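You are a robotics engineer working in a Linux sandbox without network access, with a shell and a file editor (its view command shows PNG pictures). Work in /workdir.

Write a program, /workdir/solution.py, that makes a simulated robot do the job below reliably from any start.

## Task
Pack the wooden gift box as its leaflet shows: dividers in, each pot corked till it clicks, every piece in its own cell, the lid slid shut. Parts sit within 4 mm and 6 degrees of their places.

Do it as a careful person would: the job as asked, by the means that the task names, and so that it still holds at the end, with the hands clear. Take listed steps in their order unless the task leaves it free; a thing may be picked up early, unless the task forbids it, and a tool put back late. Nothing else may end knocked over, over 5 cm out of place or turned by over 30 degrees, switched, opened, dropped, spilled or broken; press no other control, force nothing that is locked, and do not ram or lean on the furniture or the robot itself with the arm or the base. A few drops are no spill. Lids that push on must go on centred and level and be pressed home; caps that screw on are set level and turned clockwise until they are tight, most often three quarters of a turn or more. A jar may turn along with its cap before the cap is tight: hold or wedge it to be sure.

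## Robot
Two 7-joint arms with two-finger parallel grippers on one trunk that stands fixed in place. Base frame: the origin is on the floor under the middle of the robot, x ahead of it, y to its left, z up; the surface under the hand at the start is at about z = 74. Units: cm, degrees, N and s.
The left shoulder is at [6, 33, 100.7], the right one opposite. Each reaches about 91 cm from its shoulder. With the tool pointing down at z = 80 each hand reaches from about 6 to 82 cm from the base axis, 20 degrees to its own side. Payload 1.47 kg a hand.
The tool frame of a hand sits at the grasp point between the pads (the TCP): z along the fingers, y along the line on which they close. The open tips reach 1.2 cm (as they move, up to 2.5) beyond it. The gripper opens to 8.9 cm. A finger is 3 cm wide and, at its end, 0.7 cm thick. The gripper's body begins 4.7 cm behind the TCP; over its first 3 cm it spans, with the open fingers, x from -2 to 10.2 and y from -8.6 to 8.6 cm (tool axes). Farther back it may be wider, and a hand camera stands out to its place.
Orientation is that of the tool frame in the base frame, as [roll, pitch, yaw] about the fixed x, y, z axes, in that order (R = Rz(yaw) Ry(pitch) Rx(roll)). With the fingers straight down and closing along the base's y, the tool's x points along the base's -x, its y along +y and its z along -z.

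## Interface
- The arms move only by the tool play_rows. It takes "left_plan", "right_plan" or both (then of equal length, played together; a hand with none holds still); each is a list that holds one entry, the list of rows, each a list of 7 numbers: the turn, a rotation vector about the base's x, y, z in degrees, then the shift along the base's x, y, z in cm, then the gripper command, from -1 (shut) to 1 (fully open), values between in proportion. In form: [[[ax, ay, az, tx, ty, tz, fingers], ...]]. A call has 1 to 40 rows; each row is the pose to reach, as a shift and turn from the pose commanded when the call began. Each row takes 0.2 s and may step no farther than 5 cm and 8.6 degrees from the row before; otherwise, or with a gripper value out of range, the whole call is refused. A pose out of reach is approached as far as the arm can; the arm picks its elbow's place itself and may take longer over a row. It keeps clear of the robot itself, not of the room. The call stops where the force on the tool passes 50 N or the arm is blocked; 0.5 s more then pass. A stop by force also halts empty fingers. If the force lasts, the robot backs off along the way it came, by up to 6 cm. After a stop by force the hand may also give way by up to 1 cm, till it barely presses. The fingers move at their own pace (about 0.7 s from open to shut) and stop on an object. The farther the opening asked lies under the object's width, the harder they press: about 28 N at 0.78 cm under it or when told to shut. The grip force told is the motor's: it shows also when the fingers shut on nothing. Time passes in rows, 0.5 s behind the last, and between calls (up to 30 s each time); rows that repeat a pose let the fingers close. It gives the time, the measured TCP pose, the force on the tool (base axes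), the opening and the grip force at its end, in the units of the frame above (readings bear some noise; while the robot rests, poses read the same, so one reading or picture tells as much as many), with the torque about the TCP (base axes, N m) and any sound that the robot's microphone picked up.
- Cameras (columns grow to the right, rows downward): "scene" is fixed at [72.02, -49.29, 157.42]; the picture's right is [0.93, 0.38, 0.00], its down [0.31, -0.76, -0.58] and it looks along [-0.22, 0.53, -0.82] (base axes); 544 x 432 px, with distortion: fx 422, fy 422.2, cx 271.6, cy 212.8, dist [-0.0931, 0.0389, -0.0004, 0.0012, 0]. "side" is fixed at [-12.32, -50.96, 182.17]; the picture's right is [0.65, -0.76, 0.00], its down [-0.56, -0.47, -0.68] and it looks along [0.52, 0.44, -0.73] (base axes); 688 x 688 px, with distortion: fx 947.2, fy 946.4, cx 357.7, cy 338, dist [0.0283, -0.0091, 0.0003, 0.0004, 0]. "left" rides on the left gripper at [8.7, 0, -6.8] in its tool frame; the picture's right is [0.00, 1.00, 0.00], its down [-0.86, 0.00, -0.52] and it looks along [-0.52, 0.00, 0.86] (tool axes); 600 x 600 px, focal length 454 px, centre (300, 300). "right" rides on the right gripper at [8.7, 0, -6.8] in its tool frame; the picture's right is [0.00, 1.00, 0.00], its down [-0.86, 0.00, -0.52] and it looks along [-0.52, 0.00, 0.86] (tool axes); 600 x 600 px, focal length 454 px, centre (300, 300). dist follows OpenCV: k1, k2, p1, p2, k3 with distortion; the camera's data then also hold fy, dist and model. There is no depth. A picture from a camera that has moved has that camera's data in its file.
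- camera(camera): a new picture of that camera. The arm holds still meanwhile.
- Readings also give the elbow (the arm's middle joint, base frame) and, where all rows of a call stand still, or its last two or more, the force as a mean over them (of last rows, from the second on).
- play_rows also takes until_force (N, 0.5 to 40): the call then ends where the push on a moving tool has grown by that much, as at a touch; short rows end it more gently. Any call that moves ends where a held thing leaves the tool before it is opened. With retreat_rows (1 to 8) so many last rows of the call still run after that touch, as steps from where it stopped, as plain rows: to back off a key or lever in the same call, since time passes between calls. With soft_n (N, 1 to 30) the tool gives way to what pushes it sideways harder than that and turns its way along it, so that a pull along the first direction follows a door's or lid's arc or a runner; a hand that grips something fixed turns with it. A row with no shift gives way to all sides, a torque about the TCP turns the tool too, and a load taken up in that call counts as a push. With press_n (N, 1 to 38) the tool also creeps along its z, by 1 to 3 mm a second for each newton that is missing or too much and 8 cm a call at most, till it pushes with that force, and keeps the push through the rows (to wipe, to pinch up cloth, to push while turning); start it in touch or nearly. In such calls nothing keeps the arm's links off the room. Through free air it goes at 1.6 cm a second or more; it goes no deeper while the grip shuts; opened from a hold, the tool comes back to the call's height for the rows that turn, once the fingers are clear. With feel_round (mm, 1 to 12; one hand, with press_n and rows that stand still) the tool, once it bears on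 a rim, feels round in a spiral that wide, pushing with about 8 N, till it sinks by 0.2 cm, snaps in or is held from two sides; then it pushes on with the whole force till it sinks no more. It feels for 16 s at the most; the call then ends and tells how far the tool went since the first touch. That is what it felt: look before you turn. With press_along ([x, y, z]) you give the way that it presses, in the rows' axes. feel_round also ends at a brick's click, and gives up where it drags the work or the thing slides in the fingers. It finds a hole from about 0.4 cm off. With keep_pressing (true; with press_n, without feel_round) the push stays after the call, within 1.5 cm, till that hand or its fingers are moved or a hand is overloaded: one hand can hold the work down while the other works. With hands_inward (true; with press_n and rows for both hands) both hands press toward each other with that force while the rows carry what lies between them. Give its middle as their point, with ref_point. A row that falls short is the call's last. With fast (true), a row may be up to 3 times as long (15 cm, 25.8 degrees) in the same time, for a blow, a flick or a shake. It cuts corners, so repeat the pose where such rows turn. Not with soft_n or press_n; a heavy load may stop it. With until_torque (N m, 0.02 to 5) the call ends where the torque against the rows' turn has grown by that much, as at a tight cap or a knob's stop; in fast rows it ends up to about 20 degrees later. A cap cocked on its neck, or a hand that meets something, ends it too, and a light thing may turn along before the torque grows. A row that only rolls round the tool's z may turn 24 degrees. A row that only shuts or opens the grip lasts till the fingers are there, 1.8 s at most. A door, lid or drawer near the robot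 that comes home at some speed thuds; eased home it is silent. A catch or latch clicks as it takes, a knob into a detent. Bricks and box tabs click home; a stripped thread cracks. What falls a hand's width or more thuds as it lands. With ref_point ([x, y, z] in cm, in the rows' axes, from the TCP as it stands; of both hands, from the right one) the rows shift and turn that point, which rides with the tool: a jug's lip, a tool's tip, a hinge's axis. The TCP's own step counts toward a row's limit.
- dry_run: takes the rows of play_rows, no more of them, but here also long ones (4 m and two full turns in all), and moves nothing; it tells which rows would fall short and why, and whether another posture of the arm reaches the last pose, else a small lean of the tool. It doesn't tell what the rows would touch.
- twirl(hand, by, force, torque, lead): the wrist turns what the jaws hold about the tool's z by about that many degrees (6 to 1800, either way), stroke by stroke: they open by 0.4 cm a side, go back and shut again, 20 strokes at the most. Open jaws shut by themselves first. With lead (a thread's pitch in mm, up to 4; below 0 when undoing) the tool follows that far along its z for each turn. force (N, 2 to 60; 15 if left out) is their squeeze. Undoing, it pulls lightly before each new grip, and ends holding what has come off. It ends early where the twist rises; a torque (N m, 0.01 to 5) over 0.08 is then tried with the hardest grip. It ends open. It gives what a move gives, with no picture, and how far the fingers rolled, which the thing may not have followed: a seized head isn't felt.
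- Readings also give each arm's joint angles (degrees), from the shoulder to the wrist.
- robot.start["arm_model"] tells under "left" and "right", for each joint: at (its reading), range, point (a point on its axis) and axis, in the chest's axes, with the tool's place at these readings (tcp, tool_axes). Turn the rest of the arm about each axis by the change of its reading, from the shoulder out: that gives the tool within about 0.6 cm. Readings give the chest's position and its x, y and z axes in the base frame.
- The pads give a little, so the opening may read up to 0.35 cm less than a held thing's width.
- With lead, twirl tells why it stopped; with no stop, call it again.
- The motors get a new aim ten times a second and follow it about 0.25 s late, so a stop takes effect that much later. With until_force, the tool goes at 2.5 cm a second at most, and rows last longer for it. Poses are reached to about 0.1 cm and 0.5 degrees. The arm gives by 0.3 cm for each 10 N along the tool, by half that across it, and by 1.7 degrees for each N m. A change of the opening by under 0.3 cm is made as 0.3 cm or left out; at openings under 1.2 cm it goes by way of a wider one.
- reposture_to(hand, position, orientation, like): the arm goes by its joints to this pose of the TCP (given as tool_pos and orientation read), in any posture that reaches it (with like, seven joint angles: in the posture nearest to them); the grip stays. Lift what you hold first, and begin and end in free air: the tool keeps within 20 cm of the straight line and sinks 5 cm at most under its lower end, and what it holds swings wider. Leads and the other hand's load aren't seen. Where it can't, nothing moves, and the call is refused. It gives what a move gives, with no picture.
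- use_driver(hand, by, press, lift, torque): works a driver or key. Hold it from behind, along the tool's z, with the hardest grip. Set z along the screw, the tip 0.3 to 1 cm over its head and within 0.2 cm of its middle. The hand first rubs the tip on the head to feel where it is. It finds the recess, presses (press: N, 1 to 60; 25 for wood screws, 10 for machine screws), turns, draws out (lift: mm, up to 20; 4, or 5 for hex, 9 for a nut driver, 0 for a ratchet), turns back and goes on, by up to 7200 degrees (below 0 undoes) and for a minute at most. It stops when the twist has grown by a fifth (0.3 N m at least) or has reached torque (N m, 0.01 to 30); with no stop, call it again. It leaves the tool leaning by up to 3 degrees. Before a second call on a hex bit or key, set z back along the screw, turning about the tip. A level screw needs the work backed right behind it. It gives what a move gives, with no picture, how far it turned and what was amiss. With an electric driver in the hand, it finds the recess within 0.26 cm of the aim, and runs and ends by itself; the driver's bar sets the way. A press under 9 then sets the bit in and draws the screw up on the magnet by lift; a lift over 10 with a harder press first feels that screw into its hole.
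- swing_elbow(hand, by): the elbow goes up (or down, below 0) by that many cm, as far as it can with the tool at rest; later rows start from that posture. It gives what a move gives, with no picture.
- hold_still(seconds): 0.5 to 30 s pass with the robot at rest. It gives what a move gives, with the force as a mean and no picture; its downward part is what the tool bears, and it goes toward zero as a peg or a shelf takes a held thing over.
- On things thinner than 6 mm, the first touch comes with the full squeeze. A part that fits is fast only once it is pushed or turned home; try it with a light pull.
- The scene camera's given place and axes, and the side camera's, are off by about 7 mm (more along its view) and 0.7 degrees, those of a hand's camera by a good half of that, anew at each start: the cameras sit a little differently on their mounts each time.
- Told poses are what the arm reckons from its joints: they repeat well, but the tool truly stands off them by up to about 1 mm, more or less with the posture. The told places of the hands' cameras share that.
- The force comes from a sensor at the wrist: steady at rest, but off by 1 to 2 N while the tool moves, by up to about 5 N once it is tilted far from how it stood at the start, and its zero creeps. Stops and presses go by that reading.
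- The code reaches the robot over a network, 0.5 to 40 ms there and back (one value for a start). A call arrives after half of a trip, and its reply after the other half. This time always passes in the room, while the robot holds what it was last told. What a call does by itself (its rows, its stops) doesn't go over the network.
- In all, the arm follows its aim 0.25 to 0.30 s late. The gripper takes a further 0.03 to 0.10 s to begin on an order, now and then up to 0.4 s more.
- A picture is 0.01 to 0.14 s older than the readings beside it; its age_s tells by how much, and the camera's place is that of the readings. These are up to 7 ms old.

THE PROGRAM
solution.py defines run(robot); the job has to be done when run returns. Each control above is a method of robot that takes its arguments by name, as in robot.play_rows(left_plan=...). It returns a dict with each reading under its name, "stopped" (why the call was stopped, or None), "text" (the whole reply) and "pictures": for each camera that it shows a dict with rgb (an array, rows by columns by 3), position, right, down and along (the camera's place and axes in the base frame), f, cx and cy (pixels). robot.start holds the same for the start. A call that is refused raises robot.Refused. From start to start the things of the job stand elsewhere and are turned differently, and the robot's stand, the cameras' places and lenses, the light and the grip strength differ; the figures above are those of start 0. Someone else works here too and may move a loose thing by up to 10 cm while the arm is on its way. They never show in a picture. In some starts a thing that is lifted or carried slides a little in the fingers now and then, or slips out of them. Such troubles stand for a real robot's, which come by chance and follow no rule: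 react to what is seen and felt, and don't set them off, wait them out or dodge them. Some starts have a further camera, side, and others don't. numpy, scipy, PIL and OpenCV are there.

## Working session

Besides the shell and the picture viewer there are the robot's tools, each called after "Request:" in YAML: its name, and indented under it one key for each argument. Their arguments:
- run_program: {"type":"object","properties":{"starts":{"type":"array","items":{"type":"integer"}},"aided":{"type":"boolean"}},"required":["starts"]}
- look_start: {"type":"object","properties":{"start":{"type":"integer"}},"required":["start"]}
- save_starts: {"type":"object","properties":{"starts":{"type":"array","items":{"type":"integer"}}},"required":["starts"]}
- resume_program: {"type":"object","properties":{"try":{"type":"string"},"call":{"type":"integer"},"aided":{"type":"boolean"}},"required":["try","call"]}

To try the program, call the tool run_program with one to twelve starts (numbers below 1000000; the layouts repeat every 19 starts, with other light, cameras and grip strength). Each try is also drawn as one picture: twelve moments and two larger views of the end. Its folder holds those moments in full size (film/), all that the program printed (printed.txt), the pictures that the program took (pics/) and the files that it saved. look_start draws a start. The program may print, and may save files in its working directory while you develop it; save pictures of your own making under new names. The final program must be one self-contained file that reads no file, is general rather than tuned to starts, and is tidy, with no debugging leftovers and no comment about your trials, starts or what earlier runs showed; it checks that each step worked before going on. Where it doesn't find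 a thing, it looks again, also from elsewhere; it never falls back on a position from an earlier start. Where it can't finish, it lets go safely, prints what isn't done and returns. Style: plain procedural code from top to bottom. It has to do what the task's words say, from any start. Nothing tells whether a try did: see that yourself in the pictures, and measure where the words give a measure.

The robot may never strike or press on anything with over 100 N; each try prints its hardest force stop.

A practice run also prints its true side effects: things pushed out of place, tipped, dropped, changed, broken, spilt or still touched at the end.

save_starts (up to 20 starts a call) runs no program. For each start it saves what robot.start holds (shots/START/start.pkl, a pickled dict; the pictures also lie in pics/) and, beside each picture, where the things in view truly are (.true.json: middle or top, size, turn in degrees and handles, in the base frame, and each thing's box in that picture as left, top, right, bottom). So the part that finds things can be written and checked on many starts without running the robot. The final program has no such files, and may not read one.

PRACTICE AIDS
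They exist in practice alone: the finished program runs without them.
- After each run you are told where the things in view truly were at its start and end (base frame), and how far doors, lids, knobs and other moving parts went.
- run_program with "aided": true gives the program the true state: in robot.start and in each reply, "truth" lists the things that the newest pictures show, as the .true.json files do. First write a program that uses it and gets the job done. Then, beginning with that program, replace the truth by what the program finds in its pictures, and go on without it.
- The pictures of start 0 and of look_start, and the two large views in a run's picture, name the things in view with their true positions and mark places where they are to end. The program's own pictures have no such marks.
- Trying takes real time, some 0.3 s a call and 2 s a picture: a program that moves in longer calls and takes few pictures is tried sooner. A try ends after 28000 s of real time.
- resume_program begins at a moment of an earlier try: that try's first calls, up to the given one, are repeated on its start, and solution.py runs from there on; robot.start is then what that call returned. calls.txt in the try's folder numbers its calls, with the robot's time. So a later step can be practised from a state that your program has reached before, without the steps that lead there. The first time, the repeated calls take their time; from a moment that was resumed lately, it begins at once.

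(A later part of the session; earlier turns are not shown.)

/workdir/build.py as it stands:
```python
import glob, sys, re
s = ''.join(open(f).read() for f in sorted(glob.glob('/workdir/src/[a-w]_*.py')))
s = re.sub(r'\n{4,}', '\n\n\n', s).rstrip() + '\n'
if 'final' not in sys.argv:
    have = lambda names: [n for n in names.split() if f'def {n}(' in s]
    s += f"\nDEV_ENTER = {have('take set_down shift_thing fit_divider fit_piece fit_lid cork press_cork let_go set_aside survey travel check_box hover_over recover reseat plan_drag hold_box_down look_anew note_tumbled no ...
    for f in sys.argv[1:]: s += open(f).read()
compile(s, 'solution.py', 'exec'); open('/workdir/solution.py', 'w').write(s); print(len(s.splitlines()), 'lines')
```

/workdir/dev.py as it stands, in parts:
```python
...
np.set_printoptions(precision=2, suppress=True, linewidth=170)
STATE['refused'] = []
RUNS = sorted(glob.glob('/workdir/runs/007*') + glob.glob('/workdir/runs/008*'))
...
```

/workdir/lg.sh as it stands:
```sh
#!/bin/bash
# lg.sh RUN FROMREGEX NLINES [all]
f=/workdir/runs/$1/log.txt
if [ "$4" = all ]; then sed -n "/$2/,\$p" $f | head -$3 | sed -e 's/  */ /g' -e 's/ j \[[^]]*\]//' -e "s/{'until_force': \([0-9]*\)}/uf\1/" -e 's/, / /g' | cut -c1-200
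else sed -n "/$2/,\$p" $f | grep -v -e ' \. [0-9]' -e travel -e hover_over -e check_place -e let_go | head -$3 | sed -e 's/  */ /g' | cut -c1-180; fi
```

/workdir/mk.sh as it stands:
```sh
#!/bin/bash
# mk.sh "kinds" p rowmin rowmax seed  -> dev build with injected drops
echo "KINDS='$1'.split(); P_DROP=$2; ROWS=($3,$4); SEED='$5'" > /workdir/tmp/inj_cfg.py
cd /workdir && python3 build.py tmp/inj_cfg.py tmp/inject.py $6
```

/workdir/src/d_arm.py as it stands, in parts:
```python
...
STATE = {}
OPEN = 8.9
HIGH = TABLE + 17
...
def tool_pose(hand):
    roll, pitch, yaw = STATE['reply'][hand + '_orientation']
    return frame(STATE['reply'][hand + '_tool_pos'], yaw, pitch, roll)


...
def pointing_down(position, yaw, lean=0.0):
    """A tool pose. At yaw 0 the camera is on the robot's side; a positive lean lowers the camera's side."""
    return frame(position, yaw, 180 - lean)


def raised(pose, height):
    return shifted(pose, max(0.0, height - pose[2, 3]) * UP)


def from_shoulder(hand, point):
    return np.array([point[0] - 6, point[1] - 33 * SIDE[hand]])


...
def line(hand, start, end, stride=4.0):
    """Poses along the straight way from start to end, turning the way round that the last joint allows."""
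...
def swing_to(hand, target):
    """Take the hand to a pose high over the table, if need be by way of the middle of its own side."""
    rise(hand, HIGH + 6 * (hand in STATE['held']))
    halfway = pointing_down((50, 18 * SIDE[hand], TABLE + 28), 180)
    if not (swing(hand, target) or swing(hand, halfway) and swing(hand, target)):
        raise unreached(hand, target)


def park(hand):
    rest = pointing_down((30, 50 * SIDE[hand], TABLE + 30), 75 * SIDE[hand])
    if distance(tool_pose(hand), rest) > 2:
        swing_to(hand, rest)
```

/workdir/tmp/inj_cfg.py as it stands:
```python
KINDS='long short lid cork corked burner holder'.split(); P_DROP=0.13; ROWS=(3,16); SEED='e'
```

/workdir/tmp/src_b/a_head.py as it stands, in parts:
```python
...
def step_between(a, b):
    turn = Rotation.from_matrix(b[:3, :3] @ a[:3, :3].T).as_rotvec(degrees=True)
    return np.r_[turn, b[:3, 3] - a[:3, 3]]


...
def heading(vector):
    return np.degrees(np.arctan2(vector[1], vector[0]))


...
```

Request:
resume_program:
  try: "023_start321"
  call: 274
  aided: true

```text
start 321: the program ran to its end; ended at 896 s after 241 calls; force stops 0; side effects: none; picture: runs/025_start321/film.png
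truly, at the start (base frame, cm): gift box middle [55.5, 13.3, 77.7], turned 82.0 degrees; long divider middle [56.5, 34.1, 76.1], turned 0.0 degrees; short divider middle [56.5, 30.5, 76.1], turned 0.0 degrees; short divider middle [56.5, 26.9, 76.1], turned 0.0 degrees; red pot middle [44.1, 33.5, 76.2], turned -107.0 degrees; green pot middle [67.2, 24.8, 76.2], turned -88.0 degrees; purple pot middle [34.5, 28.5, 76.2], turned -92.0 degrees; yellow pot middle [42.4, 17.3, 76.2], turned 0.0 degrees; brass burner middle [42.9, -24.4, 76.8], turned -163.0 degrees; match holder middle [35.0, -6.1, 76.8], turned 113.0 degrees; sliding lid middle [57.9, -10.1, 75.0], turned -121.0 degrees; cork middle [39.2, 4.7, 75.0], turned 80.0 degrees; cork middle [43.1, -15.5, 75.0], turned 63.0 degrees; cork middle [33.2, 8.4, 75.0], turned 20.0 degrees; cork middle [44.7, -0.5, 75.0], turned -51.0 degrees; mailer front wall middle [36.1, 71.0, 74.1], turned to 0.0 degrees (shut 90.0, open 0.0)
truly, at the end (base frame, cm): gift box middle [55.6, 13.4, 77.7], turned 82.0 degrees; long divider middle [55.6, 13.4, 76.3], turned 82.0 degrees; short divider middle [55.2, 10.7, 76.3], turned -8.0 degrees; short divider middle [56.0, 16.0, 76.3], turned -8.0 degrees; red pot middle [44.1, 33.5, 76.2], turned -107.0 degrees; green pot middle [67.4, 24.7, 76.2], turned -87.0 degrees; purple pot middle [34.7, 28.5, 76.2], turned -93.0 degrees; yellow pot middle [42.4, 17.3, 76.2], turned 0.0 degrees; brass burner middle [42.9, -24.4, 76.8], turned -163.0 degrees; match holder middle [35.8, -12.8, 76.8], turned 111.0 degrees; sliding lid middle [57.9, -10.1, 75.0], turned -121.0 degrees; cork middle [67.4, 24.7, 78.8], turned -160.0 degrees; cork middle [34.7, 28.5, 78.8], turned 115.0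 degrees; cork middle [44.1, 33.5, 78.8], turned -41.0 degrees; sandal packet middle [43.5, 45.5, 75.1], turned -87.0 degrees; rose packet middle [54.0, 46.0, 75.1], turned -90.0 degrees
truly, parts that move: mailer front wall turns from 90 (shut) to 0 (open) degrees: 0 at the start, 0 to 0 on the way, 0 at the end; mailer right front ear turns from 90 (shut) to 0 (open) degrees: -0 at the start, -0 to -0 on the way, -0 at the end
Looking again: the cork 3 was put down to be gripped anew.
Traceback (most recent call last):
  File "solution.py", line 2091, in run
    try: _run(robot)
         ~~~~^^^^^^^
  File "solution.py", line 1996, in run
    next_step()
    ~~~~~~~~~^^
  File "solution.py", line 1981, in next_step
    fit_piece(pieces[0])
    ~~~~~~~~~^^^^^^^^^^^
  File "solution.py", line 2136, in fit_piece
    if STOP_AT_PIECES: raise SystemError('corks done')
                       ^^^^^^^^^^^^^^^^^^^^^^^^^^^^^^^
SystemError: corks done

VERDICT BAD sliding lid [-23.15  -5.55  -6.65] tilt 0; brass burner [-39.2    9.97  -0.6 ] tilt 0; match holder [-28.7   13.31  -0.6 ] tilt 0 (11) worst 40.45
```

Request:
resume_program:
  try: "023_start317"
  call: 183
  aided: true

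```text
start 317: the program ran to its end; ended at 586 s after 134 calls; force stops 0; side effects: none; picture: runs/026_start317/film.png
truly, at the start (base frame, cm): gift box middle [66.6, -5.3, 77.7], turned -102.0 degrees; long divider middle [66.5, 14.1, 76.1], turned 0.0 degrees; short divider middle [66.5, 10.5, 76.1], turned 0.0 degrees; short divider middle [66.5, 6.9, 76.1], turned 0.0 degrees; red pot middle [47.6, 5.4, 76.2], turned -105.0 degrees; green pot middle [45.1, 15.5, 76.2], turned -154.0 degrees; purple pot middle [55.0, -26.7, 76.2], turned -57.0 degrees; yellow pot middle [55.1, -34.9, 76.2], turned -115.0 degrees; brass burner middle [51.5, -6.1, 76.8], turned 65.0 degrees; match holder middle [47.6, -19.5, 76.8], turned -26.0 degrees; sliding lid middle [70.0, -34.9, 75.0], turned 0.0 degrees; cork middle [64.8, -21.9, 75.0], turned -87.0 degrees; cork middle [47.7, -33.9, 75.0], turned -71.0 degrees; cork middle [54.2, -13.7, 75.0], turned -173.0 degrees; cork middle [49.3, -41.3, 75.0], turned -172.0 degrees; sandal packet middle [53.5, 25.5, 75.1], turned -87.0 degrees
truly, at the end (base frame, cm): gift box middle [58.1, -5.9, 77.7], turned -101.0 degrees; long divider middle [58.1, -5.9, 76.3], turned -101.0 degrees; short divider middle [58.6, -3.3, 76.3], turned -11.0 degrees; short divider middle [57.6, -8.5, 76.3], turned -11.0 degrees; red pot middle [48.2, 5.0, 76.2], turned -113.0 degrees; green pot middle [45.6, 15.2, 76.2], turned -151.0 degrees; purple pot middle [55.3, -26.2, 76.2], turned -57.0 degrees; yellow pot middle [54.5, -34.9, 76.2], turned -112.0 degrees; brass burner middle [44.8, -6.6, 76.8], turned 65.0 degrees; match holder middle [47.6, -19.5, 76.8], turned -26.0 degrees; sliding lid middle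 [70.0, -34.9, 75.0], turned 0.0 degrees; cork middle [45.6, 15.2, 78.8], turned -38.0 degrees; cork middle [54.5, -34.9, 78.8], turned -121.0 degrees; cork middle [48.2, 5.0, 78.8], turned -143.0 degrees; cork middle [55.3, -26.2, 78.8], turned -151.0 degrees; pin tamper middle [67.5, -51.0, 77.5], turned 0.0 degrees
truly, parts that move: mailer front wall turns from 90 (shut) to 0 (open) degrees: 0 at the start, 0 to 0 on the way, 0 at the end
Traceback (most recent call last):
  File "solution.py", line 2091, in run
    try: _run(robot)
         ~~~~^^^^^^^
  File "solution.py", line 1996, in run
    next_step()
    ~~~~~~~~~^^
  File "solution.py", line 1981, in next_step
    fit_piece(pieces[0])
    ~~~~~~~~~^^^^^^^^^^^
  File "solution.py", line 2136, in fit_piece
    if STOP_AT_PIECES: raise SystemError('corks done')
                       ^^^^^^^^^^^^^^^^^^^^^^^^^^^^^^^
SystemError: corks done

VERDICT BAD sliding lid [26.   17.21 -6.65] tilt 0; brass burner [  3.22 -10.27  -0.6 ] tilt 0; match holder [ 15.35 -10.36  -0.6 ] tilt 0 (11) worst 34.77
```

```bash
cd /workdir && grep -e "press_n': 10" -e " 7 0.20 ->" -e "5 0.25 ->" -e TROUBLE runs/026_start317/log.txt | sed -e 's/  */ /g' -e 's/ M .*j \[[^]]*\]//' | cut -c1-200; echo; ./lg.sh 025_start321 'set_aside' 70 | grep -v -e ' pic ' -e "fit \[" -e None | head -30;  ./lg.sh 024_start320 'THINGS' 14
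```

```text
 391.3 feel right [47.78 5.37 80.45 y-210.0 t0.4] 7 0.20 -> 1.13
 408.4 . 39 play r 4 {'press_n': 10} [48.08 5.02 80.99 y-209.9 t1.5] w 2.76 F [2.8, 2.5, 6.9] 
 419.2 feel right [47.98 5.06 81.82 y-210.0 t0.0] 5 0.25 -> 0.60
 452.3 feel right [44.94 15.27 80.35 y-190.0 t0.1] 7 0.20 -> 1.14
 469.4 . 67 play r 4 {'press_n': 10} [45.42 15.09 81.01 y-189.6 t0.4] w 2.76 F [3.1, 2.7, 7.7] 
 480.0 feel right [45.44 15.08 81.82 y-190.0 t0.0] 5 0.25 -> 0.62
 509.7 feel right [55.12 -34.39 80.42 y-260.0 t0.5] 7 0.20 -> 1.10
 526.9 . 93 play r 4 {'press_n': 10} [54.41 -34.88 80.97 y-260.0 t0.3] w 2.76 F [0.0, -2.6, 10.1] 
 537.8 feel right [54.36 -34.80 81.82 y-260.0 t0.0] 5 0.25 -> 0.60
 562.6 feel right [55.45 -26.65 80.37 y-250.0 t0.1] 7 0.20 -> 1.09
 569.0 . 118 play r 4 {'press_n': 10} [55.23 -26.11 80.98 y-249.7 t0.3] w 2.76 F [0.2, 0.5, 0.9] stopped in row 4 (right hand): it sank and bears again, or i 
 579.4 feel right [55.25 -26.06 81.82 y-250.0 t0.0] 5 0.25 -> 0.60

 552.5 set_aside left
 552.5 resting_pose cork [50.00 12.00 89.43 y-47.7 t29.9] . left [1.00 0.98 -0.96 y44.7 t30.0] 2.75 180 -> [40.00 11.20 76.08 y-238.0 t0.0]
 552.5 set_down left [40.00 11.20 76.08 y-238.0 t0.0]
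 578.9 feel left [39.69 9.83 76.74 y77.3 t30.0] 5 0.20 -> 0.19
 581.2 TROUBLE the cork 3 was put down to be gripped anew
 581.2 look_anew
 584.1 survey
 611.9 find box (55.5 13.3 82) 0.92 (55.5 13.3 82) 0.92
 611.9 find lid (57.8 -10.2 -121) 0.89 (58.6 -8.8 59) 0.71
 611.9 note_tumbled purple pot .
 634.2 TUMBLED at [35.2 29.2 80.8] score 0.85 tilt 0 c [34.53 28.47 76.22]
 634.2 note_tumbled cork 3 .
 657.9 TUMBLED at [40. 11.2 74.8] score 0.83 tilt 178 c [39.95 11. 75.04]
 657.9 THINGS stand:57,30,0.0,t0 box:56,13,0.0,t0 lid:58,-10,0.0,t0 red pot:44,34,0.0,t0 green pot:67,25,0.0,t0 burner:43,-24,0.0,t0 match holder:36,-13,0.0,t0 yellow pot:42,17,0.0
 657.9 resting_pose cork [42.98 -4.50 75.04 y9.5 t90.0] . right [0.67 -1.17 -0.98 y-60.0 t30.0] 2.74 90 -> [43.61 -0.88 75.40 y-211.0 t90.0]
 657.9 take right cork 3 [0.67 -1.17 -0.98 y-60.0 t30.0] 2.74
 685.1 feel right [39.71 9.68 77.06 y79.0 t30.0] -> 0.01
 686.3 set_down right [43.61 -0.88 75.40 y-211.0 t90.0]
 698.7 feel right [42.76 -0.37 76.47 y-211.2 t60.3] 5 0.20 -> 0.25
 701.0 note_tumbled cork 3 .
 714.8 TUMBLED at [44.8 -1.6 75.4] score 0.84 tilt 94 c [44.64 -1.16 75.43] true cork 94 err [-0.06 -0.06 0.03]
 714.8 resting_pose cork [44.88 -10.31 74.76 y-15.9 t62.3] . right [-1.35 0.00 3.08 y0.0 t30.0] 2.74 0 -> [46.40 -9.60 74.00 y-184.9 t0.0]
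 714.8 take right cork 3 [-1.35 0.00 3.08 y0.0 t30.0] 2.74
 734.7 feel right [46.44 -2.28 76.66 y-31.8 t63.9] -> -0.01
 735.8 set_down right [46.40 -9.60 74.00 y-184.9 t0.0]
 749.2 feel right [47.78 -9.72 76.73 y-184.9 t30.0] 5 0.20 -> 0.63
 751.5 note_tumbled cork 3 .
 556.8 THINGS stand:67,20,0.0,t0 box:60,0,0.0,t0 lid:71,-27,0.0,t0 red pot:50,14,0.0,t0 green pot:53,26,0.0,t0 burner:52,-11,0.0,t0 match holder:52,-23,0.0,t0 yellow pot:59,-18,0.0
 556.8 cork purple pot
 556.8 shift_thing cork 4 .
 556.8 take left cork 4 [0.64 -1.11 3.13 y-60.0 t32.0] 2.74
 577.2 pic 9 left
 577.2 fit ['cork'] ([51.22 1.24 74.00 y-154.5 t0.0] 0.93) moved [ 0. -0.08 0. 0. ] err [ 0.02 -0.06 0.04] -172.5
 579.5 feel left [50.16 1.97 77.13 y-214.5 t32.0] -> 0.02
 579.5 pic 10 left
 579.5 fit ['cork'] ([51.25 1.24 74.00 y-154.5 t0.0] 0.90) moved [ 0. 0.03 -0. 0. ] err [ 0.05 -0.06 0.04] -172.5
 580.8 set_down left [48.00 1.60 74.00 y-154.5 t0.0]
 590.3 feel left [46.98 2.31 76.88 y-214.7 t31.7] 5 0.20 -> 0.27
 592.9 take left cork 4 [0.00 -0.00 3.13 y-220.0 t0.0] 2.74
 604.4 pic 11 left
 604.4 fit ['cork'] ([48.09 1.59 74.00 y-154.5 t0.0] 0.90) moved [ 0. 0.09 -0.01 0. ] err [-0.01 -0.01 0.04] -172.5
```

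```bash
cd /workdir && ./mk.sh "cork corked burner holder" 0.25 1 14 q1
```

```text
2141 lines
```

Request:
run_program:
  starts: [330,331,332,333,334,335,336,337]
  aided: true

```text
start 330: the program ran to its end; ended at 921 s after 502 calls; force stops 0; side effects: none; picture: runs/027_start330/film.png
truly, at the start (base frame, cm): gift box middle [63.1, -9.3, 77.7], turned -53.0 degrees; long divider middle [61.5, 19.1, 76.1], turned 0.0 degrees; short divider middle [61.5, 15.5, 76.1], turned 0.0 degrees; short divider middle [61.5, 11.9, 76.1], turned 0.0 degrees; red pot middle [47.7, -0.9, 76.2], turned -59.0 degrees; green pot middle [41.9, 11.1, 76.2], turned -77.0 degrees; purple pot middle [36.9, -11.9, 76.2], turned 1.0 degrees; yellow pot middle [46.4, -10.6, 76.2], turned 37.0 degrees; brass burner middle [41.0, -35.8, 76.8], turned 82.0 degrees; match holder middle [49.4, -34.3, 76.8], turned -7.0 degrees; sliding lid middle [65.0, -32.3, 75.0], turned 52.0 degrees; cork middle [49.0, 14.9, 75.0], turned -175.0 degrees; cork middle [56.8, 6.2, 75.0], turned 47.0 degrees; cork middle [44.7, -18.6, 75.0], turned -113.0 degrees; cork middle [39.0, -24.2, 75.0], turned 6.0 degrees; mould half middle [42.3, -50.0, 76.3], turned -90.0 degrees
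truly, at the end (base frame, cm): gift box middle [58.1, -5.4, 77.7], turned -89.0 degrees; long divider middle [58.1, -5.4, 76.3], turned 91.0 degrees; short divider middle [58.1, -2.8, 76.3], turned 1.0 degrees; short divider middle [58.2, -8.1, 76.3], turned 1.0 degrees; red pot middle [60.7, -0.1, 76.8], turned -60.0 degrees; green pot middle [61.0, -10.8, 76.8], turned -64.0 degrees; purple pot middle [55.6, -10.8, 76.8], turned 35.0 degrees; yellow pot middle [55.5, -0.2, 76.8], turned 67.0 degrees; brass burner middle [55.6, -5.5, 77.4], turned 163.0 degrees; match holder middle [60.9, -5.4, 77.4], turned 74.0 degrees; sliding lid middle [58.1, -5.6, 81.6], turned -89.0 degrees; cork middle [61.0, -10.8, 79.4], turned 117.0 degrees; cork middle [60.7, -0.1, 79.4], turned -44.0 degrees; cork middle [55.5, -0.2, 79.4], turned 17.0 degrees; cork middle [55.6, -10.8, 79.4], turned -81.0 degrees; mould half middle [42.3, -50.0, 76.3], turned -90.0 degrees
truly, parts that move: mailer right front ear turns from 90 (shut) to 0 (open) degrees: -0 at the start, -0 to -0 on the way, -0 at the end
Looking again: the purple pot slipped out of the fingers.
The box is packed and shut.
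VERDICT ok worst 0.22

start 331: the program ran to its end; ended at 704 s after 442 calls; force stops 0; side effects: none; picture: runs/027_start331/film.png
truly, at the start (base frame, cm): gift box middle [64.2, 11.8, 77.7], turned -92.0 degrees; long divider middle [61.5, 34.1, 76.1], turned 0.0 degrees; short divider middle [61.5, 30.5, 76.1], turned 0.0 degrees; short divider middle [61.5, 26.9, 76.1], turned 0.0 degrees; red pot middle [40.0, 14.3, 76.2], turned -64.0 degrees; green pot middle [49.1, 33.4, 76.2], turned 17.0 degrees; purple pot middle [44.8, 24.7, 76.2], turned 127.0 degrees; yellow pot middle [53.2, 5.9, 76.2], turned 115.0 degrees; brass burner middle [45.2, -0.3, 76.8], turned 148.0 degrees; match holder middle [52.2, 26.4, 76.8], turned -20.0 degrees; sliding lid middle [62.3, -7.8, 75.0], turned 22.0 degrees; cork middle [39.0, -0.5, 75.0], turned 100.0 degrees; cork middle [41.6, -15.5, 75.0], turned -2.0 degrees; cork middle [47.0, -11.4, 75.0], turned 88.0 degrees; cork middle [39.7, -10.0, 75.0], turned -43.0 degrees; sandal packet middle [48.5, 45.5, 75.1], turned -87.0 degrees
truly, at the end (base frame, cm): gift box middle [64.2, 11.9, 77.7], turned -92.0 degrees; long divider middle [64.2, 12.0, 76.3], turned -92.0 degrees; short divider middle [64.3, 14.6, 76.3], turned -2.0 degrees; short divider middle [64.1, 9.3, 76.3], turned -2.0 degrees; red pot middle [67.0, 17.1, 76.8], turned 26.0 degrees; green pot middle [66.7, 6.6, 76.8], turned 85.0 degrees; purple pot middle [44.8, 24.7, 76.2], turned 128.0 degrees; yellow pot middle [53.4, 5.9, 76.2], turned 114.0 degrees; brass burner middle [61.4, 12.0, 77.4], turned 86.0 degrees; match holder middle [51.8, 40.3, 75.9], turned -135.0 degrees; sliding lid middle [62.3,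 -7.8, 75.0], turned 22.0 degrees; cork middle [67.0, 17.1, 79.4], turned 109.0 degrees; cork middle [44.8, 24.7, 78.8], turned 37.0 degrees; cork middle [53.4, 5.9, 78.8], turned -162.0 degrees; cork middle [66.7, 6.6, 79.4], turned 14.0 degrees; filling plate middle [42.0, -57.0, 74.5], turned -90.0 degrees
truly, parts that move: mailer right front ear turns from 90 (shut) to 0 (open) degrees: -0 at the start, -0 to -0 on the way, -0 at the end
Looking again: the match holder slipped out of the fingers.
Looking again: the left arm found no way to its goal.
Looking again: the left arm found no way to its goal.
Looking again: the left arm found no way to its goal.
Looking again: the left arm found no way to its goal.
Not done: match holder, yellow pot, purple pot, lid.
VERDICT BAD sliding lid [19.55 -1.21 -6.65] tilt 0; match holder [-27.95 -16.03  -1.5 ] tilt 105; yellow pot [11.67 -7.93 -0.6 ] tilt 0 (6) worst 32.26

start 332: the program ran to its end; ended at 1042 s after 563 calls; force stops 0; side effects: none; picture: runs/027_start332/film.png
truly, at the start (base frame, cm): gift box middle [53.6, -7.5, 77.7], turned 86.0 degrees; long divider middle [56.5, 14.1, 76.1], turned 0.0 degrees; short divider middle [56.5, 10.5, 76.1], turned 0.0 degrees; short divider middle [56.5, 6.9, 76.1], turned 0.0 degrees; red pot middle [47.2, 18.8, 76.2], turned -34.0 degrees; green pot middle [44.9, 6.9, 76.2], turned -136.0 degrees; purple pot middle [35.7, 20.8, 76.2], turned 91.0 degrees; yellow pot middle [35.4, -16.3, 76.2], turned -122.0 degrees; brass burner middle [37.0, 1.5, 76.8], turned -42.0 degrees; match holder middle [67.5, -18.1, 76.8], turned -146.0 degrees; sliding lid middle [62.3, -35.4, 75.0], turned -102.0 degrees; cork middle [38.4, -6.0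, 75.0], turned -79.0 degrees; cork middle [48.0, -33.8, 75.0], turned -83.0 degrees; cork middle [48.8, -22.5, 75.0], turned -119.0 degrees; cork middle [36.0, -43.5, 75.0], turned 121.0 degrees; sandal packet middle [43.5, 25.5, 75.1], turned -87.0 degrees
truly, at the end (base frame, cm): gift box middle [53.9, -8.0, 77.7], turned 85.0 degrees; long divider middle [53.9, -7.9, 76.3], turned 85.0 degrees; short divider middle [53.7, -10.6, 76.3], turned -5.0 degrees; short divider middle [54.2, -5.3, 76.3], turned -5.0 degrees; red pot middle [50.8, -12.9, 76.8], turned -120.0 degrees; green pot middle [51.7, -2.5, 76.8], turned 113.0 degrees; purple pot middle [57.1, -2.9, 76.8], turned 84.0 degrees; yellow pot middle [56.0, -13.4, 76.8], turned -76.0 degrees; brass burner middle [56.5, -8.1, 77.4], turned -17.0 degrees; match holder middle [51.3, -7.7, 77.4], turned -91.0 degrees; sliding lid middle [53.9, -7.7, 81.6], turned 85.0 degrees; cork middle [50.8, -12.9, 79.4], turned -135.0 degrees; cork middle [56.0, -13.4, 79.4], turned -56.0 degrees; cork middle [51.7, -2.5, 79.4], turned 170.0 degrees; cork middle [57.1, -2.9, 79.4], turned -157.0 degrees; mould half middle [37.3, -55.0, 76.3], turned -90.0 degrees
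truly, parts that move: mailer front wall turns from 90 (shut) to 0 (open) degrees: 0 at the start, 0 to 0 on the way, 0 at the end
Looking again: the cork 3 slipped out of the fingers.
Looking again: the green pot slipped out of the fingers.
The box is packed and shut.
VERDICT ok worst 0.15

start 333: the program ran to its end; ended at 991 s after 547 calls; force stops 0; side effects: none; picture: runs/027_start333/film.png
truly, at the start (base frame, cm): gift box middle [65.3, -9.5, 77.7], turned 8.0 degrees; long divider middle [61.5, 14.1, 76.1], turned 0.0 degrees; short divider middle [61.5, 10.5, 76.1], turned 0.0 degrees; short divider middle [61.5, 6.9, 76.1], turned 0.0 degrees; red pot middle [42.9, -10.7, 76.2], turned 178.0 degrees; green pot middle [42.7, 1.6, 76.2], turned -157.0 degrees; purple pot middle [50.8, 0.9, 76.2], turned 49.0 degrees; yellow pot middle [45.5, 11.2, 76.2], turned 12.0 degrees; brass burner middle [72.5, -29.5, 76.8], turned -3.0 degrees; match holder middle [47.0, -30.5, 76.8], turned -67.0 degrees; sliding lid middle [60.4, -33.1, 75.0], turned -85.0 degrees; cork middle [49.8, -22.2, 75.0], turned 175.0 degrees; cork middle [50.2, -16.3, 75.0], turned 84.0 degrees; cork middle [47.9, -37.5, 75.0], turned -152.0 degrees; cork middle [49.0, -9.4, 75.0], turned 155.0 degrees; sandal packet middle [48.5, 25.5, 75.1], turned -87.0 degrees
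truly, at the end (base frame, cm): gift box middle [60.0, -8.0, 77.7], turned -64.0 degrees; long divider middle [60.0, -8.0, 76.3], turned -64.0 degrees; short divider middle [58.9, -5.6, 76.3], turned 26.0 degrees; short divider middle [61.2, -10.3, 76.3], turned 26.0 degrees; red pot middle [60.0, -2.3, 76.8], turned -128.0 degrees; green pot middle [64.4, -11.6, 76.8], turned -103.0 degrees; purple pot middle [60.0, -13.8, 76.8], turned 92.0 degrees; yellow pot middle [55.3, -4.4, 76.8], turned 69.0 degrees; brass burner middle [57.7, -9.1, 77.4], turned -122.0 degrees; match holder middle [62.4, -6.9, 77.4], turned -150.0 degrees; sliding lid middle [60.1, -8.2, 81.6], turned -64.0 degrees; cork middle [55.3, -4.4, 79.4], turned -98.0 degrees; cork middle [64.4, -11.6, 79.4], turned 108.0 degrees; cork middle [60.0, -13.8, 79.4], turned -38.0 degrees; cork middle [60.0, -2.3, 79.4], turned -143.0 degrees; mould half middle [42.3, -55.0, 76.3], turned -90.0 degrees
truly, parts that move: mailer front wall turns from 90 (shut) to 0 (open) degrees: 0 at the start, 0 to 0 on the way, 0 at the end
Looking again: the burner slipped out of the fingers.
Looking again: the purple pot slipped out of the fingers.
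The box is packed and shut.
VERDICT ok worst 0.31

start 334: the program ran to its end; ended at 1613 s after 894 calls; force stops 0; side effects: none; picture: runs/027_start334/film.png
truly, at the start (base frame, cm): gift box middle [60.1, 15.0, 77.7], turned -91.0 degrees; long divider middle [66.5, 34.1, 76.1], turned 0.0 degrees; short divider middle [66.5, 30.5, 76.1], turned 0.0 degrees; short divider middle [66.5, 26.9, 76.1], turned 0.0 degrees; red pot middle [44.7, 20.7, 76.2], turned 61.0 degrees; green pot middle [53.0, 28.4, 76.2], turned -81.0 degrees; purple pot middle [50.9, 38.3, 76.2], turned -80.0 degrees; yellow pot middle [74.3, 15.0, 76.2], turned -24.0 degrees; brass burner middle [78.0, 5.8, 76.8], turned 53.0 degrees; match holder middle [60.3, -6.4, 76.8], turned 162.0 degrees; sliding lid middle [76.7, -14.6, 75.0], turned -128.0 degrees; cork middle [63.2, 0.3, 75.0], turned -20.0 degrees; cork middle [48.0, 2.6, 75.0], turned 26.0 degrees; cork middle [67.9, 2.3, 75.0], turned 1.0 degrees; cork middle [54.3, 1.6, 75.0], turned -93.0 degrees; sandal packet middle [53.5, 45.5, 75.1], turned -87.0 degrees
truly, at the end (base frame, cm): gift box middle [60.5, 14.5, 77.7], turned -92.0 degrees; long divider middle [60.5, 14.5, 76.3], turned -92.0 degrees; short divider middle [60.5, 17.2, 76.3], turned -2.0 degrees; short divider middle [60.4, 11.9, 76.3], turned -2.0 degrees; red pot middle [63.2, 19.7, 76.8], turned 42.0 degrees; green pot middle [62.9, 9.1, 76.8], turned -5.0 degrees; purple pot middle [57.6, 9.3, 76.8], turned -128.0 degrees; yellow pot middle [57.9, 19.9, 76.8], turned 64.0 degrees; brass burner middle [57.9, 14.5, 77.4], turned 15.0 degrees; match holder middle [63.1, 14.4, 77.4], turned -110.0 degrees; sliding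 lid middle [60.4, 14.3, 81.6], turned -92.0 degrees; cork middle [57.9, 19.9, 79.4], turned 98.0 degrees; cork middle [63.2, 19.7, 79.4], turned -46.0 degrees; cork middle [57.6, 9.3, 79.4], turned -143.0 degrees; cork middle [62.9, 9.1, 79.4], turned 9.0 degrees; filling plate middle [47.0, -57.0, 74.5], turned -90.0 degrees
truly, parts that move: mailer right front ear turns from 90 (shut) to 0 (open) degrees: -0 at the start, -0 to -0 on the way, -0 at the end
Looking again: the cork 2 slipped out of the fingers.
Looking again: the cork 4 slipped out of the fingers.
Looking again: the red pot slipped out of the fingers.
Looking again: the burner slipped out of the fingers.
Looking again: the purple pot slipped out of the fingers.
The box is packed and shut.
VERDICT ok worst 0.14

start 335: the program ran to its end; ended at 1725 s after 932 calls; force stops 0; side effects: none; picture: runs/027_start335/film.png
truly, at the start (base frame, cm): gift box middle [66.9, 2.9, 77.7], turned -177.0 degrees; long divider middle [61.5, 29.1, 76.1], turned 0.0 degrees; short divider middle [61.5, 25.5, 76.1], turned 0.0 degrees; short divider middle [61.5, 21.9, 76.1], turned 0.0 degrees; red pot middle [44.8, 4.8, 76.2], turned -176.0 degrees; green pot middle [48.6, 27.7, 76.2], turned 46.0 degrees; purple pot middle [51.6, 17.4, 76.2], turned -55.0 degrees; yellow pot middle [40.1, 32.5, 76.2], turned 163.0 degrees; brass burner middle [47.3, -11.2, 76.8], turned 116.0 degrees; match holder middle [42.0, -25.7, 76.8], turned 110.0 degrees; sliding lid middle [61.0, -19.7, 75.0], turned -101.0 degrees; cork middle [36.8, 4.7, 75.0], turned -100.0 degrees; cork middle [49.5, -2.8, 75.0], turned -40.0 degrees; cork middle [53.2, 8.4, 75.0], turned -145.0 degrees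; cork middle [40.9, -10.5, 75.0], turned -100.0 degrees; pin tamper middle [62.5, -36.0, 77.5], turned 0.0 degrees
truly, at the end (base frame, cm): 
truly, parts that move: mailer right inner wall turns from 90 (shut) to 0 (open) degrees: 0 at the start, 0 to 0 on the way, 0 at the end
Looking again: the box is not where it was.
Looking again: the cork 2 slipped out of the fingers.
Looking again: the cork 2 could not be stood up.
Looking again: the cork 2 could not be stood up.
Looking again: the cork 2 could not be stood up.
Looking again: there is no free way for the left hand.
Looking again: the cork 2 was put down to be gripped anew.
Looking again: the cork 2 could not be stood up.
Not done: red pot, green pot, burner, match holder, yellow pot, purple pot, lid.
VERDICT box unseen

start 336: the program ran to its end; ended at 1374 s after 773 calls; force stops 0; side effects: none; picture: runs/027_start336/film.png
truly, at the start (base frame, cm): gift box middle [66.6, -5.3, 77.7], turned -102.0 degrees; long divider middle [66.5, 14.1, 76.1], turned 0.0 degrees; short divider middle [66.5, 10.5, 76.1], turned 0.0 degrees; short divider middle [66.5, 6.9, 76.1], turned 0.0 degrees; red pot middle [47.6, 5.4, 76.2], turned -105.0 degrees; green pot middle [45.1, 15.5, 76.2], turned -154.0 degrees; purple pot middle [55.0, -26.7, 76.2], turned -57.0 degrees; yellow pot middle [55.1, -34.9, 76.2], turned -115.0 degrees; brass burner middle [51.5, -6.1, 76.8], turned 65.0 degrees; match holder middle [47.6, -19.5, 76.8], turned -26.0 degrees; sliding lid middle [70.0, -34.9, 75.0], turned 0.0 degrees; cork middle [64.8, -21.9, 75.0], turned -87.0 degrees; cork middle [47.7, -33.9, 75.0], turned -71.0 degrees; cork middle [54.2, -13.7, 75.0], turned -173.0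 degrees; cork middle [49.3, -41.3, 75.0], turned -172.0 degrees; sandal packet middle [53.5, 25.5, 75.1], turned -87.0 degrees
truly, at the end (base frame, cm): gift box middle [60.5, -5.7, 77.7], turned -126.0 degrees; long divider middle [60.5, -5.7, 76.3], turned 54.0 degrees; short divider middle [62.1, -3.6, 76.3], turned -36.0 degrees; short divider middle [59.0, -7.9, 76.3], turned -36.0 degrees; red pot middle [65.8, -3.0, 76.8], turned -111.0 degrees; green pot middle [59.8, -11.5, 76.8], turned -140.0 degrees; purple pot middle [55.4, -8.5, 76.8], turned -109.0 degrees; yellow pot middle [61.6, 0.0, 76.8], turned -72.0 degrees; brass burner middle [58.4, -4.1, 77.4], turned 80.0 degrees; match holder middle [62.7, -7.3, 77.4], turned 116.0 degrees; sliding lid middle [60.3, -6.0, 81.6], turned -126.0 degrees; cork middle [59.8, -11.5, 79.4], turned -24.0 degrees; cork middle [61.6, 0.0, 79.4], turned -58.0 degrees; cork middle [65.8, -3.0, 79.4], turned -87.0 degrees; cork middle [55.4, -8.5, 79.4], turned -87.0 degrees; mould half middle [47.3, -55.0, 76.3], turned -90.0 degrees
truly, parts that move: mailer front wall turns from 90 (shut) to 0 (open) degrees: 0 at the start, 0 to 0 on the way, 0 at the end; mailer right front ear turns from 90 (shut) to 0 (open) degrees: -0 at the start, -0 to -0 on the way, -0 at the end
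Looking again: the cork 1 slipped out of the fingers.
Looking again: the cork 2 slipped out of the fingers.
Looking again: the green pot slipped out of the fingers.
Looking again: the burner slipped out of the fingers.
Looking again: the match holder slipped out of the fingers.
The box is packed and shut.
VERDICT ok worst 0.28

start 337: the program ran to its end; ended at 987 s after 559 calls; force stops 0; side effects: none; picture: runs/027_start337/film.png
truly, at the start (base frame, cm): gift box middle [64.5, 9.4, 77.7], turned -63.0 degrees; long divider middle [61.5, 29.1, 76.1], turned 0.0 degrees; short divider middle [61.5, 25.5, 76.1], turned 0.0 degrees; short divider middle [61.5, 21.9, 76.1], turned 0.0 degrees; red pot middle [48.4, 18.5, 76.2], turned -120.0 degrees; green pot middle [42.3, 29.4, 76.2], turned -119.0 degrees; purple pot middle [50.4, 0.1, 76.2], turned 116.0 degrees; yellow pot middle [42.3, -7.6, 76.2], turned -14.0 degrees; brass burner middle [39.8, -24.3, 76.8], turned 19.0 degrees; match holder middle [52.0, -18.7, 76.8], turned -20.0 degrees; sliding lid middle [67.0, -20.4, 75.0], turned -68.0 degrees; cork middle [53.9, -10.4, 75.0], turned -81.0 degrees; cork middle [51.8, -27.6, 75.0], turned -82.0 degrees; cork middle [46.5, -26.6, 75.0], turned 136.0 degrees; cork middle [49.9, 8.4, 75.0], turned 142.0 degrees; sandal packet middle [48.5, 40.5, 75.1], turned -87.0 degrees
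truly, at the end (base frame, cm): gift box middle [62.1, 8.5, 77.7], turned -75.0 degrees; long divider middle [62.1, 8.4, 76.3], turned -75.0 degrees; short divider middle [61.4, 11.0, 76.3], turned 15.0 degrees; short divider middle [62.8, 5.9, 76.3], turned 15.0 degrees; red pot middle [63.4, 14.2, 76.8], turned 163.0 degrees; yellow pot middle [58.1, 12.9, 76.8], turned -59.0 degrees; brass burner middle [59.6, 7.8, 77.4], turned 94.0 degrees; match holder middle [64.6, 9.1, 77.4], turned -61.0 degrees; sliding lid middle [62.1, 8.2, 81.6], turned -76.0 degrees; cork middle [66.2, 3.8, 79.4], turned -147.0 degrees; cork middle [60.7, 2.7, 79.4], turned 25.0 degrees; cork middle [58.1, 12.9, 79.4], turned 59.0 degrees; cork middle [63.4, 14.2, 79.4], turned 115.0 degrees; mould half middle [42.3, -40.0, 76.3], turned -90.0 degrees; mailer right front ear middle [41.2, 55.5, 74.1], turned to -0.0 degrees (shut 90.0, open 0.0); filling plate middle [42.0, -62.0, 74.5], turned -90.0 degrees
truly, parts that move: mailer right inner wall turns from 90 (shut) to 0 (open) degrees: 0 at the start, 0 to 0 on the way, 0 at the end; mailer right front ear turns from 90 (shut) to 0 (open) degrees: -0 at the start, -0 to -0 on the way, -0 at the end
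Looking again: the green pot slipped out of the fingers.
Looking again: the purple pot slipped out of the fingers.
The box is packed and shut.
VERDICT ok worst 0.32
```

```bash
cd /workdir; ./lg.sh 027_start331 'slipped' 200 all | sed -n '/TUMBLED/,$p' | grep -v -e ' pic ' -e None -e 'play . 1 ' -e "t31" -e "find " | head -24 | cut -c1-170; echo; ./lg.sh 027_start335 'slipped' 400 | grep -v -e ' pic ' -e None -e "find " | head -24 | cut -c1-170
```

```text
 562.7 TUMBLED at [50.8 40.8 78.4] score 0.83 tilt 105 c [51.82 40.26 75.92] true match holder 105 err [ 0.02 -0.04 0.02]
 562.7 THINGS stand:61,30,0.0,t0 box:64,12,0.0,t0 lid:62,-8,0.0,t0 yellow pot:53,6,0.0,t0 purple pot:45,25,0.0,t0 match holder:50,42,2.7,t105 MISSING []
 562.7 resting_pose match holder [48.00 31.13 75.33 y-23.9 t68.1] . left [-1.69 0.00 5.74 y0.0 t45.0] 2.60 0 -> [43.20 36.80 74.00 y-209.2 t0.0]
 562.7 take left match holder [-1.69 0.00 5.74 y0.0 t45.0] 2.60
 572.3 travel left [60.10 31.16 82.11 y-47.7 t59.7]
 574.6 . 345 repo l [50.11 17.87 102.05 y-180.1 t0.2] w 4.63 F [0.0 -0.8 0.1] M [0.1 -0.03 0.01] 
 574.6 TROUBLE the left arm found no way to its goal
 574.6 look_anew
 574.6 survey
 580.1 . 349 repo l [61.09 31.01 106.93 y-180.1 t30.8] w 8.88 F [0.2 -1.5 1.3] M [0.18 0.06 0.12] 
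 591.9 . 358 repo l [30.08 49.99 104.01 y75.1 t0.2] w 8.88 F [0.1 -0.5 0.6] M [0.1 0.0 0.02] 
 603.2 THINGS stand:61,30,0.0,t0 box:64,12,0.0,t0 lid:62,-8,0.0,t0 match holder:50,42,2.7,t105 yellow pot:53,6,0.0,t0 purple pot:45,25,0.0,t0 MISSING []
 603.2 resting_pose match holder [47.98 31.13 75.33 y-23.9 t68.1] . left [-1.69 0.00 5.74 y0.0 t45.0] 2.60 0 -> [43.20 36.80 74.00 y-209.2 t0.0]
 603.2 take left match holder [-1.69 0.00 5.74 y0.0 t45.0] 2.60
 612.4 . 371 repo r [29.96 -49.98 104.01 y-75.1 t0.2] w 8.88 F [0.6 0.5 -0.4] M [-0.08 0.08 0.01] 
 613.6 travel left [60.06 31.16 82.11 y-47.7 t59.7]
 618.1 . 373 repo l [50.05 17.99 102.02 y-180.2 t0.3] w 4.56 F [0.3 -0.4 0.3] M [0.09 0.02 0.03] 
 618.1 TROUBLE the left arm found no way to its goal
 618.1 look_anew
 618.1 survey
 620.1 . 374 repo l [41.00 32.03 106.96 y-180.1 t30.8] w 4.56 F [0.2 -1.3 1.2] M [0.17 0.05 0.11] 
 623.3 . 377 repo l [60.99 31.06 107.01 y-180.1 t30.9] w 8.88 F [0.1 -1.3 1.5] M [0.17 0.07 0.12] 
 626.0 . 380 repo l [60.98 6.97 106.95 y-179.9 t30.9] w 8.88 F [0.1 -1.3 1.2] M [0.16 0.06 0.12] 
 633.5 . 386 repo l [29.97 50.03 104.02 y75.2 t0.1] w 8.88 F [0.4 -0.5 0.4] M [0.1 0.03 0.03] 

 380.7 TROUBLE the cork 2 slipped out of the fingers
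 380.7 look_anew
 383.3 survey
 411.0 note_tumbled cork 2 .
 432.5 TUMBLED at [41.2 15.2 74.8] score 0.84 tilt 179 c [41.05 15.23 74.97] true cork 180 err [ 0.05 0.13 -0.03]
 432.5 THINGS stand:62,26,0.0,t0 box:64,8,0.0,t0 lid:61,-20,0.0,t0 red pot:45,5,0.0,t0 green pot:49,28,0.0,t0 burner:47,-11,0.0,t0 match holder:42,-26,0.0,t0 yellow pot:4
 432.5 resting_pose cork [43.53 17.61 75.04 y6.5 t90.0] . left [1.30 -0.35 -0.98 y-15.0 t30.0] 2.74 180 -> [40.00 25.60 76.08 y82.7 t0.0]
 432.5 take left cork 2 [1.30 -0.35 -0.98 y-15.0 t30.0] 2.74
 456.5 feel left [39.86 14.60 77.06 y28.0 t30.0] -> -0.00
 457.7 set_down left [40.00 25.60 76.08 y82.7 t0.0]
 464.3 feel left [40.18 24.25 76.75 y-262.2 t30.0] 5 0.20 -> 0.29
 466.6 note_tumbled cork 2 .
 481.3 TUMBLED at [40. 25.6 74.69] score 0.82 tilt 179 c [40.02 25.62 75.01]
 481.3 resting_pose cork [43.01 22.81 75.04 y-6.7 t90.0] . left [0.67 -1.17 -0.98 y-60.0 t30.0] 2.74 180 -> [40.00 25.60 76.08 y37.7 t0.0]
 481.3 take left cork 2 [0.67 -1.17 -0.98 y-60.0 t30.0] 2.74
 506.6 feel left [39.10 24.64 77.06 y46.5 t30.0] -> -0.04
 507.7 set_down left [40.00 25.60 76.08 y37.7 t0.0]
 513.7 feel left [40.17 24.32 76.74 y-262.1 t30.1] 5 0.20 -> 0.29
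 516.0 note_tumbled cork 2 .
 530.8 TUMBLED at [40. 25.6 74.69] score 0.83 tilt 179 c [40. 25.59 75.02]
 530.8 resting_pose cork [43.00 22.79 75.04 y-3.0 t90.0] . left [-0.35 -1.30 -0.98 y-105.0 t30.0] 2.74 180 -> [40.00 25.60 76.08 y-7.3 t0.0]
 530.8 take left cork 2 [-0.35 -1.30 -0.98 y-105.0 t30.0] 2.74
 551.9 feel left [40.22 24.26 77.06 y-261.0 t30.0] -> -0.00
 552.9 set_down left [40.00 25.60 76.08 y-7.3 t0.0]
```

```bash
cd /workdir && ls runs/027_start335/s*.pkl runs/027_start331/s*.pkl | head -20; sed -i "s/^STATE\['refused'\] = \[\]/STATE.update(refused=[], missed=None)/" dev.py; cat tmp/map.py | head -30
```

```text
runs/027_start331/s016.pkl
runs/027_start331/s071.pkl
runs/027_start331/s079.pkl
runs/027_start331/s087.pkl
runs/027_start331/s095.pkl
runs/027_start335/s016.pkl
runs/027_start335/s025.pkl
runs/027_start335/s058.pkl
runs/027_start335/s086.pkl
runs/027_start335/s114.pkl
runs/027_start335/s142.pkl
runs/027_start335/s162.pkl
runs/027_start335/s174.pkl
exec(open('/workdir/dev.py').read())
def draw_map(S, extra=()):
    STATE.update(S); H = STATE['clutter']; F = footprints(STATE['things'])
    im = np.dstack([255 - F * 25, 255 - H.clip(0, 10) * 20 - F * 15, 255 - H.clip(0, 10) * 20]).clip(0, 255).astype(np.uint8)
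    im = cv2.resize(im, None, fx=2, fy=2, interpolation=cv2.INTER_NEAREST)
    px = lambda p: tuple(int(round(v)) for v in ((np.asarray(p)[:2] - GRID[0, 0])[::-1] / CELL * 2))
    for h in SIDE: cv2.circle(im, px((6, 33 * SIDE[h])), int(69 / CELL * 2), (0, 160, 0))
    for n in ('box', 'lid'):
        if n in STATE['things']: cv2.arrowedLine(im, px(pose_of(n)[:3, 3]), px(apply(pose_of(n), (25 if n == 'box' else 8, 0, 0))), (255, 0, 0), 1, tipLength=.1)
    for p in extra: cv2.polylines(im, [np.array([px(q) for q in apply(p, [(-8.7, -6, 0), (8.7, -6, 0), (25, 0, 0), (8.7, 6, 0), (-8.7, 6, 0)])])], True, (255, 0, 255))
    im = im[::-1, ::-1].copy()
    for n in STATE['things']:
        x, y = px(pose_of(n)[:3, 3]); cv2.putText(im, n[0] if 'cork' not in n else n[-1], (im.shape[1] - x - 4, im.shape[0] - y + 3), 0, .4, (0, 0, 0))
    return im
if __name__ == '__main__' and len(sys.argv) > 1:
    ims = []
    for r in sys.argv[1:]:
        im = draw_map(pickle.load(open(sorted(glob.glob(f'/workdir/runs/{r}/s*.pkl'))[0] if '/' not in r else f'/workdir/runs/{r}.pkl', 'rb'))); cv2.putText(im, r, (5, 15), 0, .5, (0, 0, 0)); ims.append(im)
    tile(ims, '/workdir/tmp/a.png', 3)
```

```bash
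cd /workdir && python3 tmp/map.py 027_start335/s058 027_start331/s071 023_start321/s062
```

```text
(no output)
```

View /workdir/tmp/a.png

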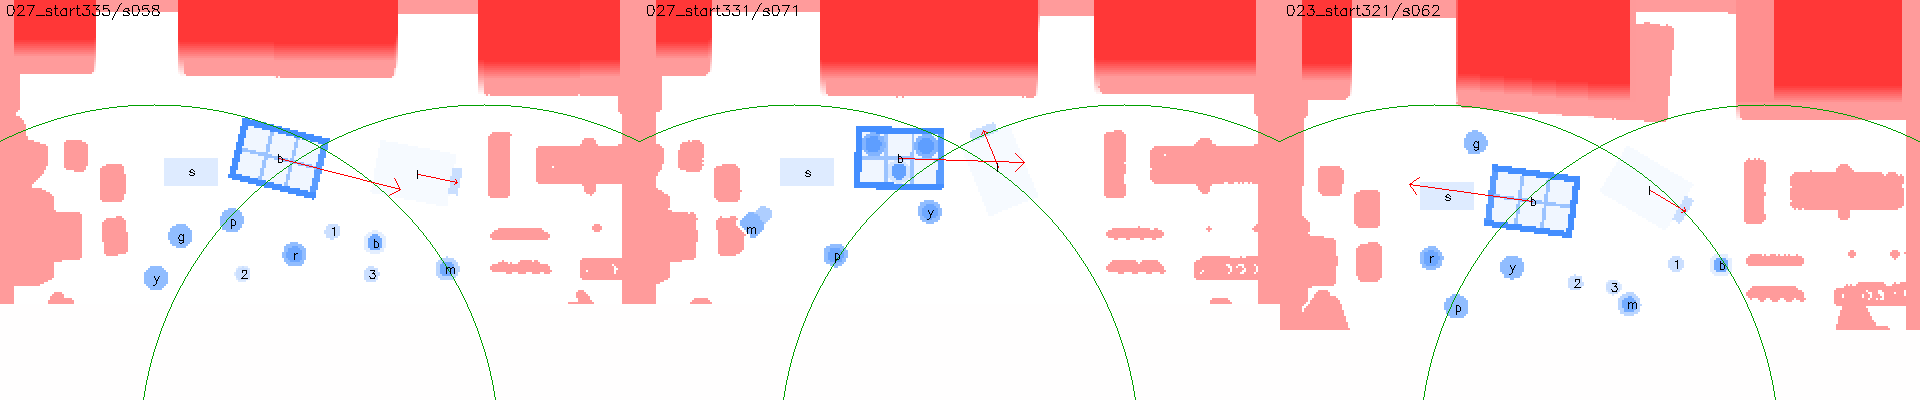

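```bash
cd /workdir && cat > tmp/dry.py <<'E'

def run(robot):
    STATE.update(robot=robot, reply=robot.start, heard='', opening={'left': OPEN, 'right': OPEN}, held={}, refused=[])
    park('right'); hand = 'left'; out = []
    swing_to(hand, pointing_down((45, 20, HIGH), 170))
    base = tool_pose(hand)
    for x, y, turn in itertools.product((31, 35, 39, 44, 50), (-20, -8, 4, 16, 28, 40), (0, 35, -35, 70, -70, 95, -95)):
        target = pointing_down((x, y, 76.6), 180 + heading(from_shoulder(hand, (x, y))) + turn, -60)
        if turn in (95, -95) and x < 39: continue
        poses = line(hand, base, raised(target, 86)) + line(hand, raised(target, 86), target)
        rows = [[*map(float, step_between(base, p)), 0.0] for p in poses]
        try: r = robot.dry_run(left_plan=[rows]); r = {k: v for k, v in r.items() if k != 'pictures'}
        except robot.Refused as e: r = {'text': 'REFUSED ' + str(e)}
        out.append((x, y, turn, target, r))
    pickle.dump(out, open('dry.pkl', 'wb'))
E
python3 build.py tmp/dry.py
```

```text
2129 lines
```

Request:
run_program:
  starts: [335]
  aided: true

```text
start 335: the program ran to its end; ended at 10 s after 188 calls; force stops 0; side effects: none; picture: runs/028_start335/film.png
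truly, at the start (base frame, cm): gift box middle [66.9, 2.9, 77.7], turned -177.0 degrees; long divider middle [61.5, 29.1, 76.1], turned 0.0 degrees; short divider middle [61.5, 25.5, 76.1], turned 0.0 degrees; short divider middle [61.5, 21.9, 76.1], turned 0.0 degrees; red pot middle [44.8, 4.8, 76.2], turned -176.0 degrees; green pot middle [48.6, 27.7, 76.2], turned 46.0 degrees; purple pot middle [51.6, 17.4, 76.2], turned -55.0 degrees; yellow pot middle [40.1, 32.5, 76.2], turned 163.0 degrees; brass burner middle [47.3, -11.2, 76.8], turned 116.0 degrees; match holder middle [42.0, -25.7, 76.8], turned 110.0 degrees; sliding lid middle [61.0, -19.7, 75.0], turned -101.0 degrees; cork middle [36.8, 4.7, 75.0], turned -100.0 degrees; cork middle [49.5, -2.8, 75.0], turned -40.0 degrees; cork middle [53.2, 8.4, 75.0], turned -145.0 degrees; cork middle [40.9, -10.5, 75.0], turned -100.0 degrees; pin tamper middle [62.5, -36.0, 77.5], turned 0.0 degrees
truly, at the end (base frame, cm): gift box middle [66.9, 2.9, 77.7], turned -177.0 degrees; long divider middle [61.5, 29.1, 76.1], turned 0.0 degrees; short divider middle [61.5, 25.5, 76.1], turned 0.0 degrees; short divider middle [61.5, 21.9, 76.1], turned 0.0 degrees; red pot middle [44.8, 4.8, 76.2], turned -176.0 degrees; green pot middle [48.6, 27.7, 76.2], turned 46.0 degrees; purple pot middle [51.6, 17.4, 76.2], turned -55.0 degrees; yellow pot middle [40.1, 32.5, 76.2], turned 163.0 degrees; brass burner middle [47.3, -11.2, 76.8], turned 116.0 degrees; match holder middle [42.0, -25.7, 76.8], turned 110.0 degrees; sliding lid middle [61.0, -19.7, 75.0], turned -101.0 degrees; cork middle [36.8, 4.7, 75.0], turned -100.0 degrees; cork middle [49.5, -2.8, 75.0], turned -40.0 degrees; cork middle [53.2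, 8.4, 75.0], turned -145.0 degrees; cork middle [40.9, -10.5, 75.0], turned -100.0 degrees; sandal packet middle [48.5, 40.5, 75.1], turned -87.0 degrees
```

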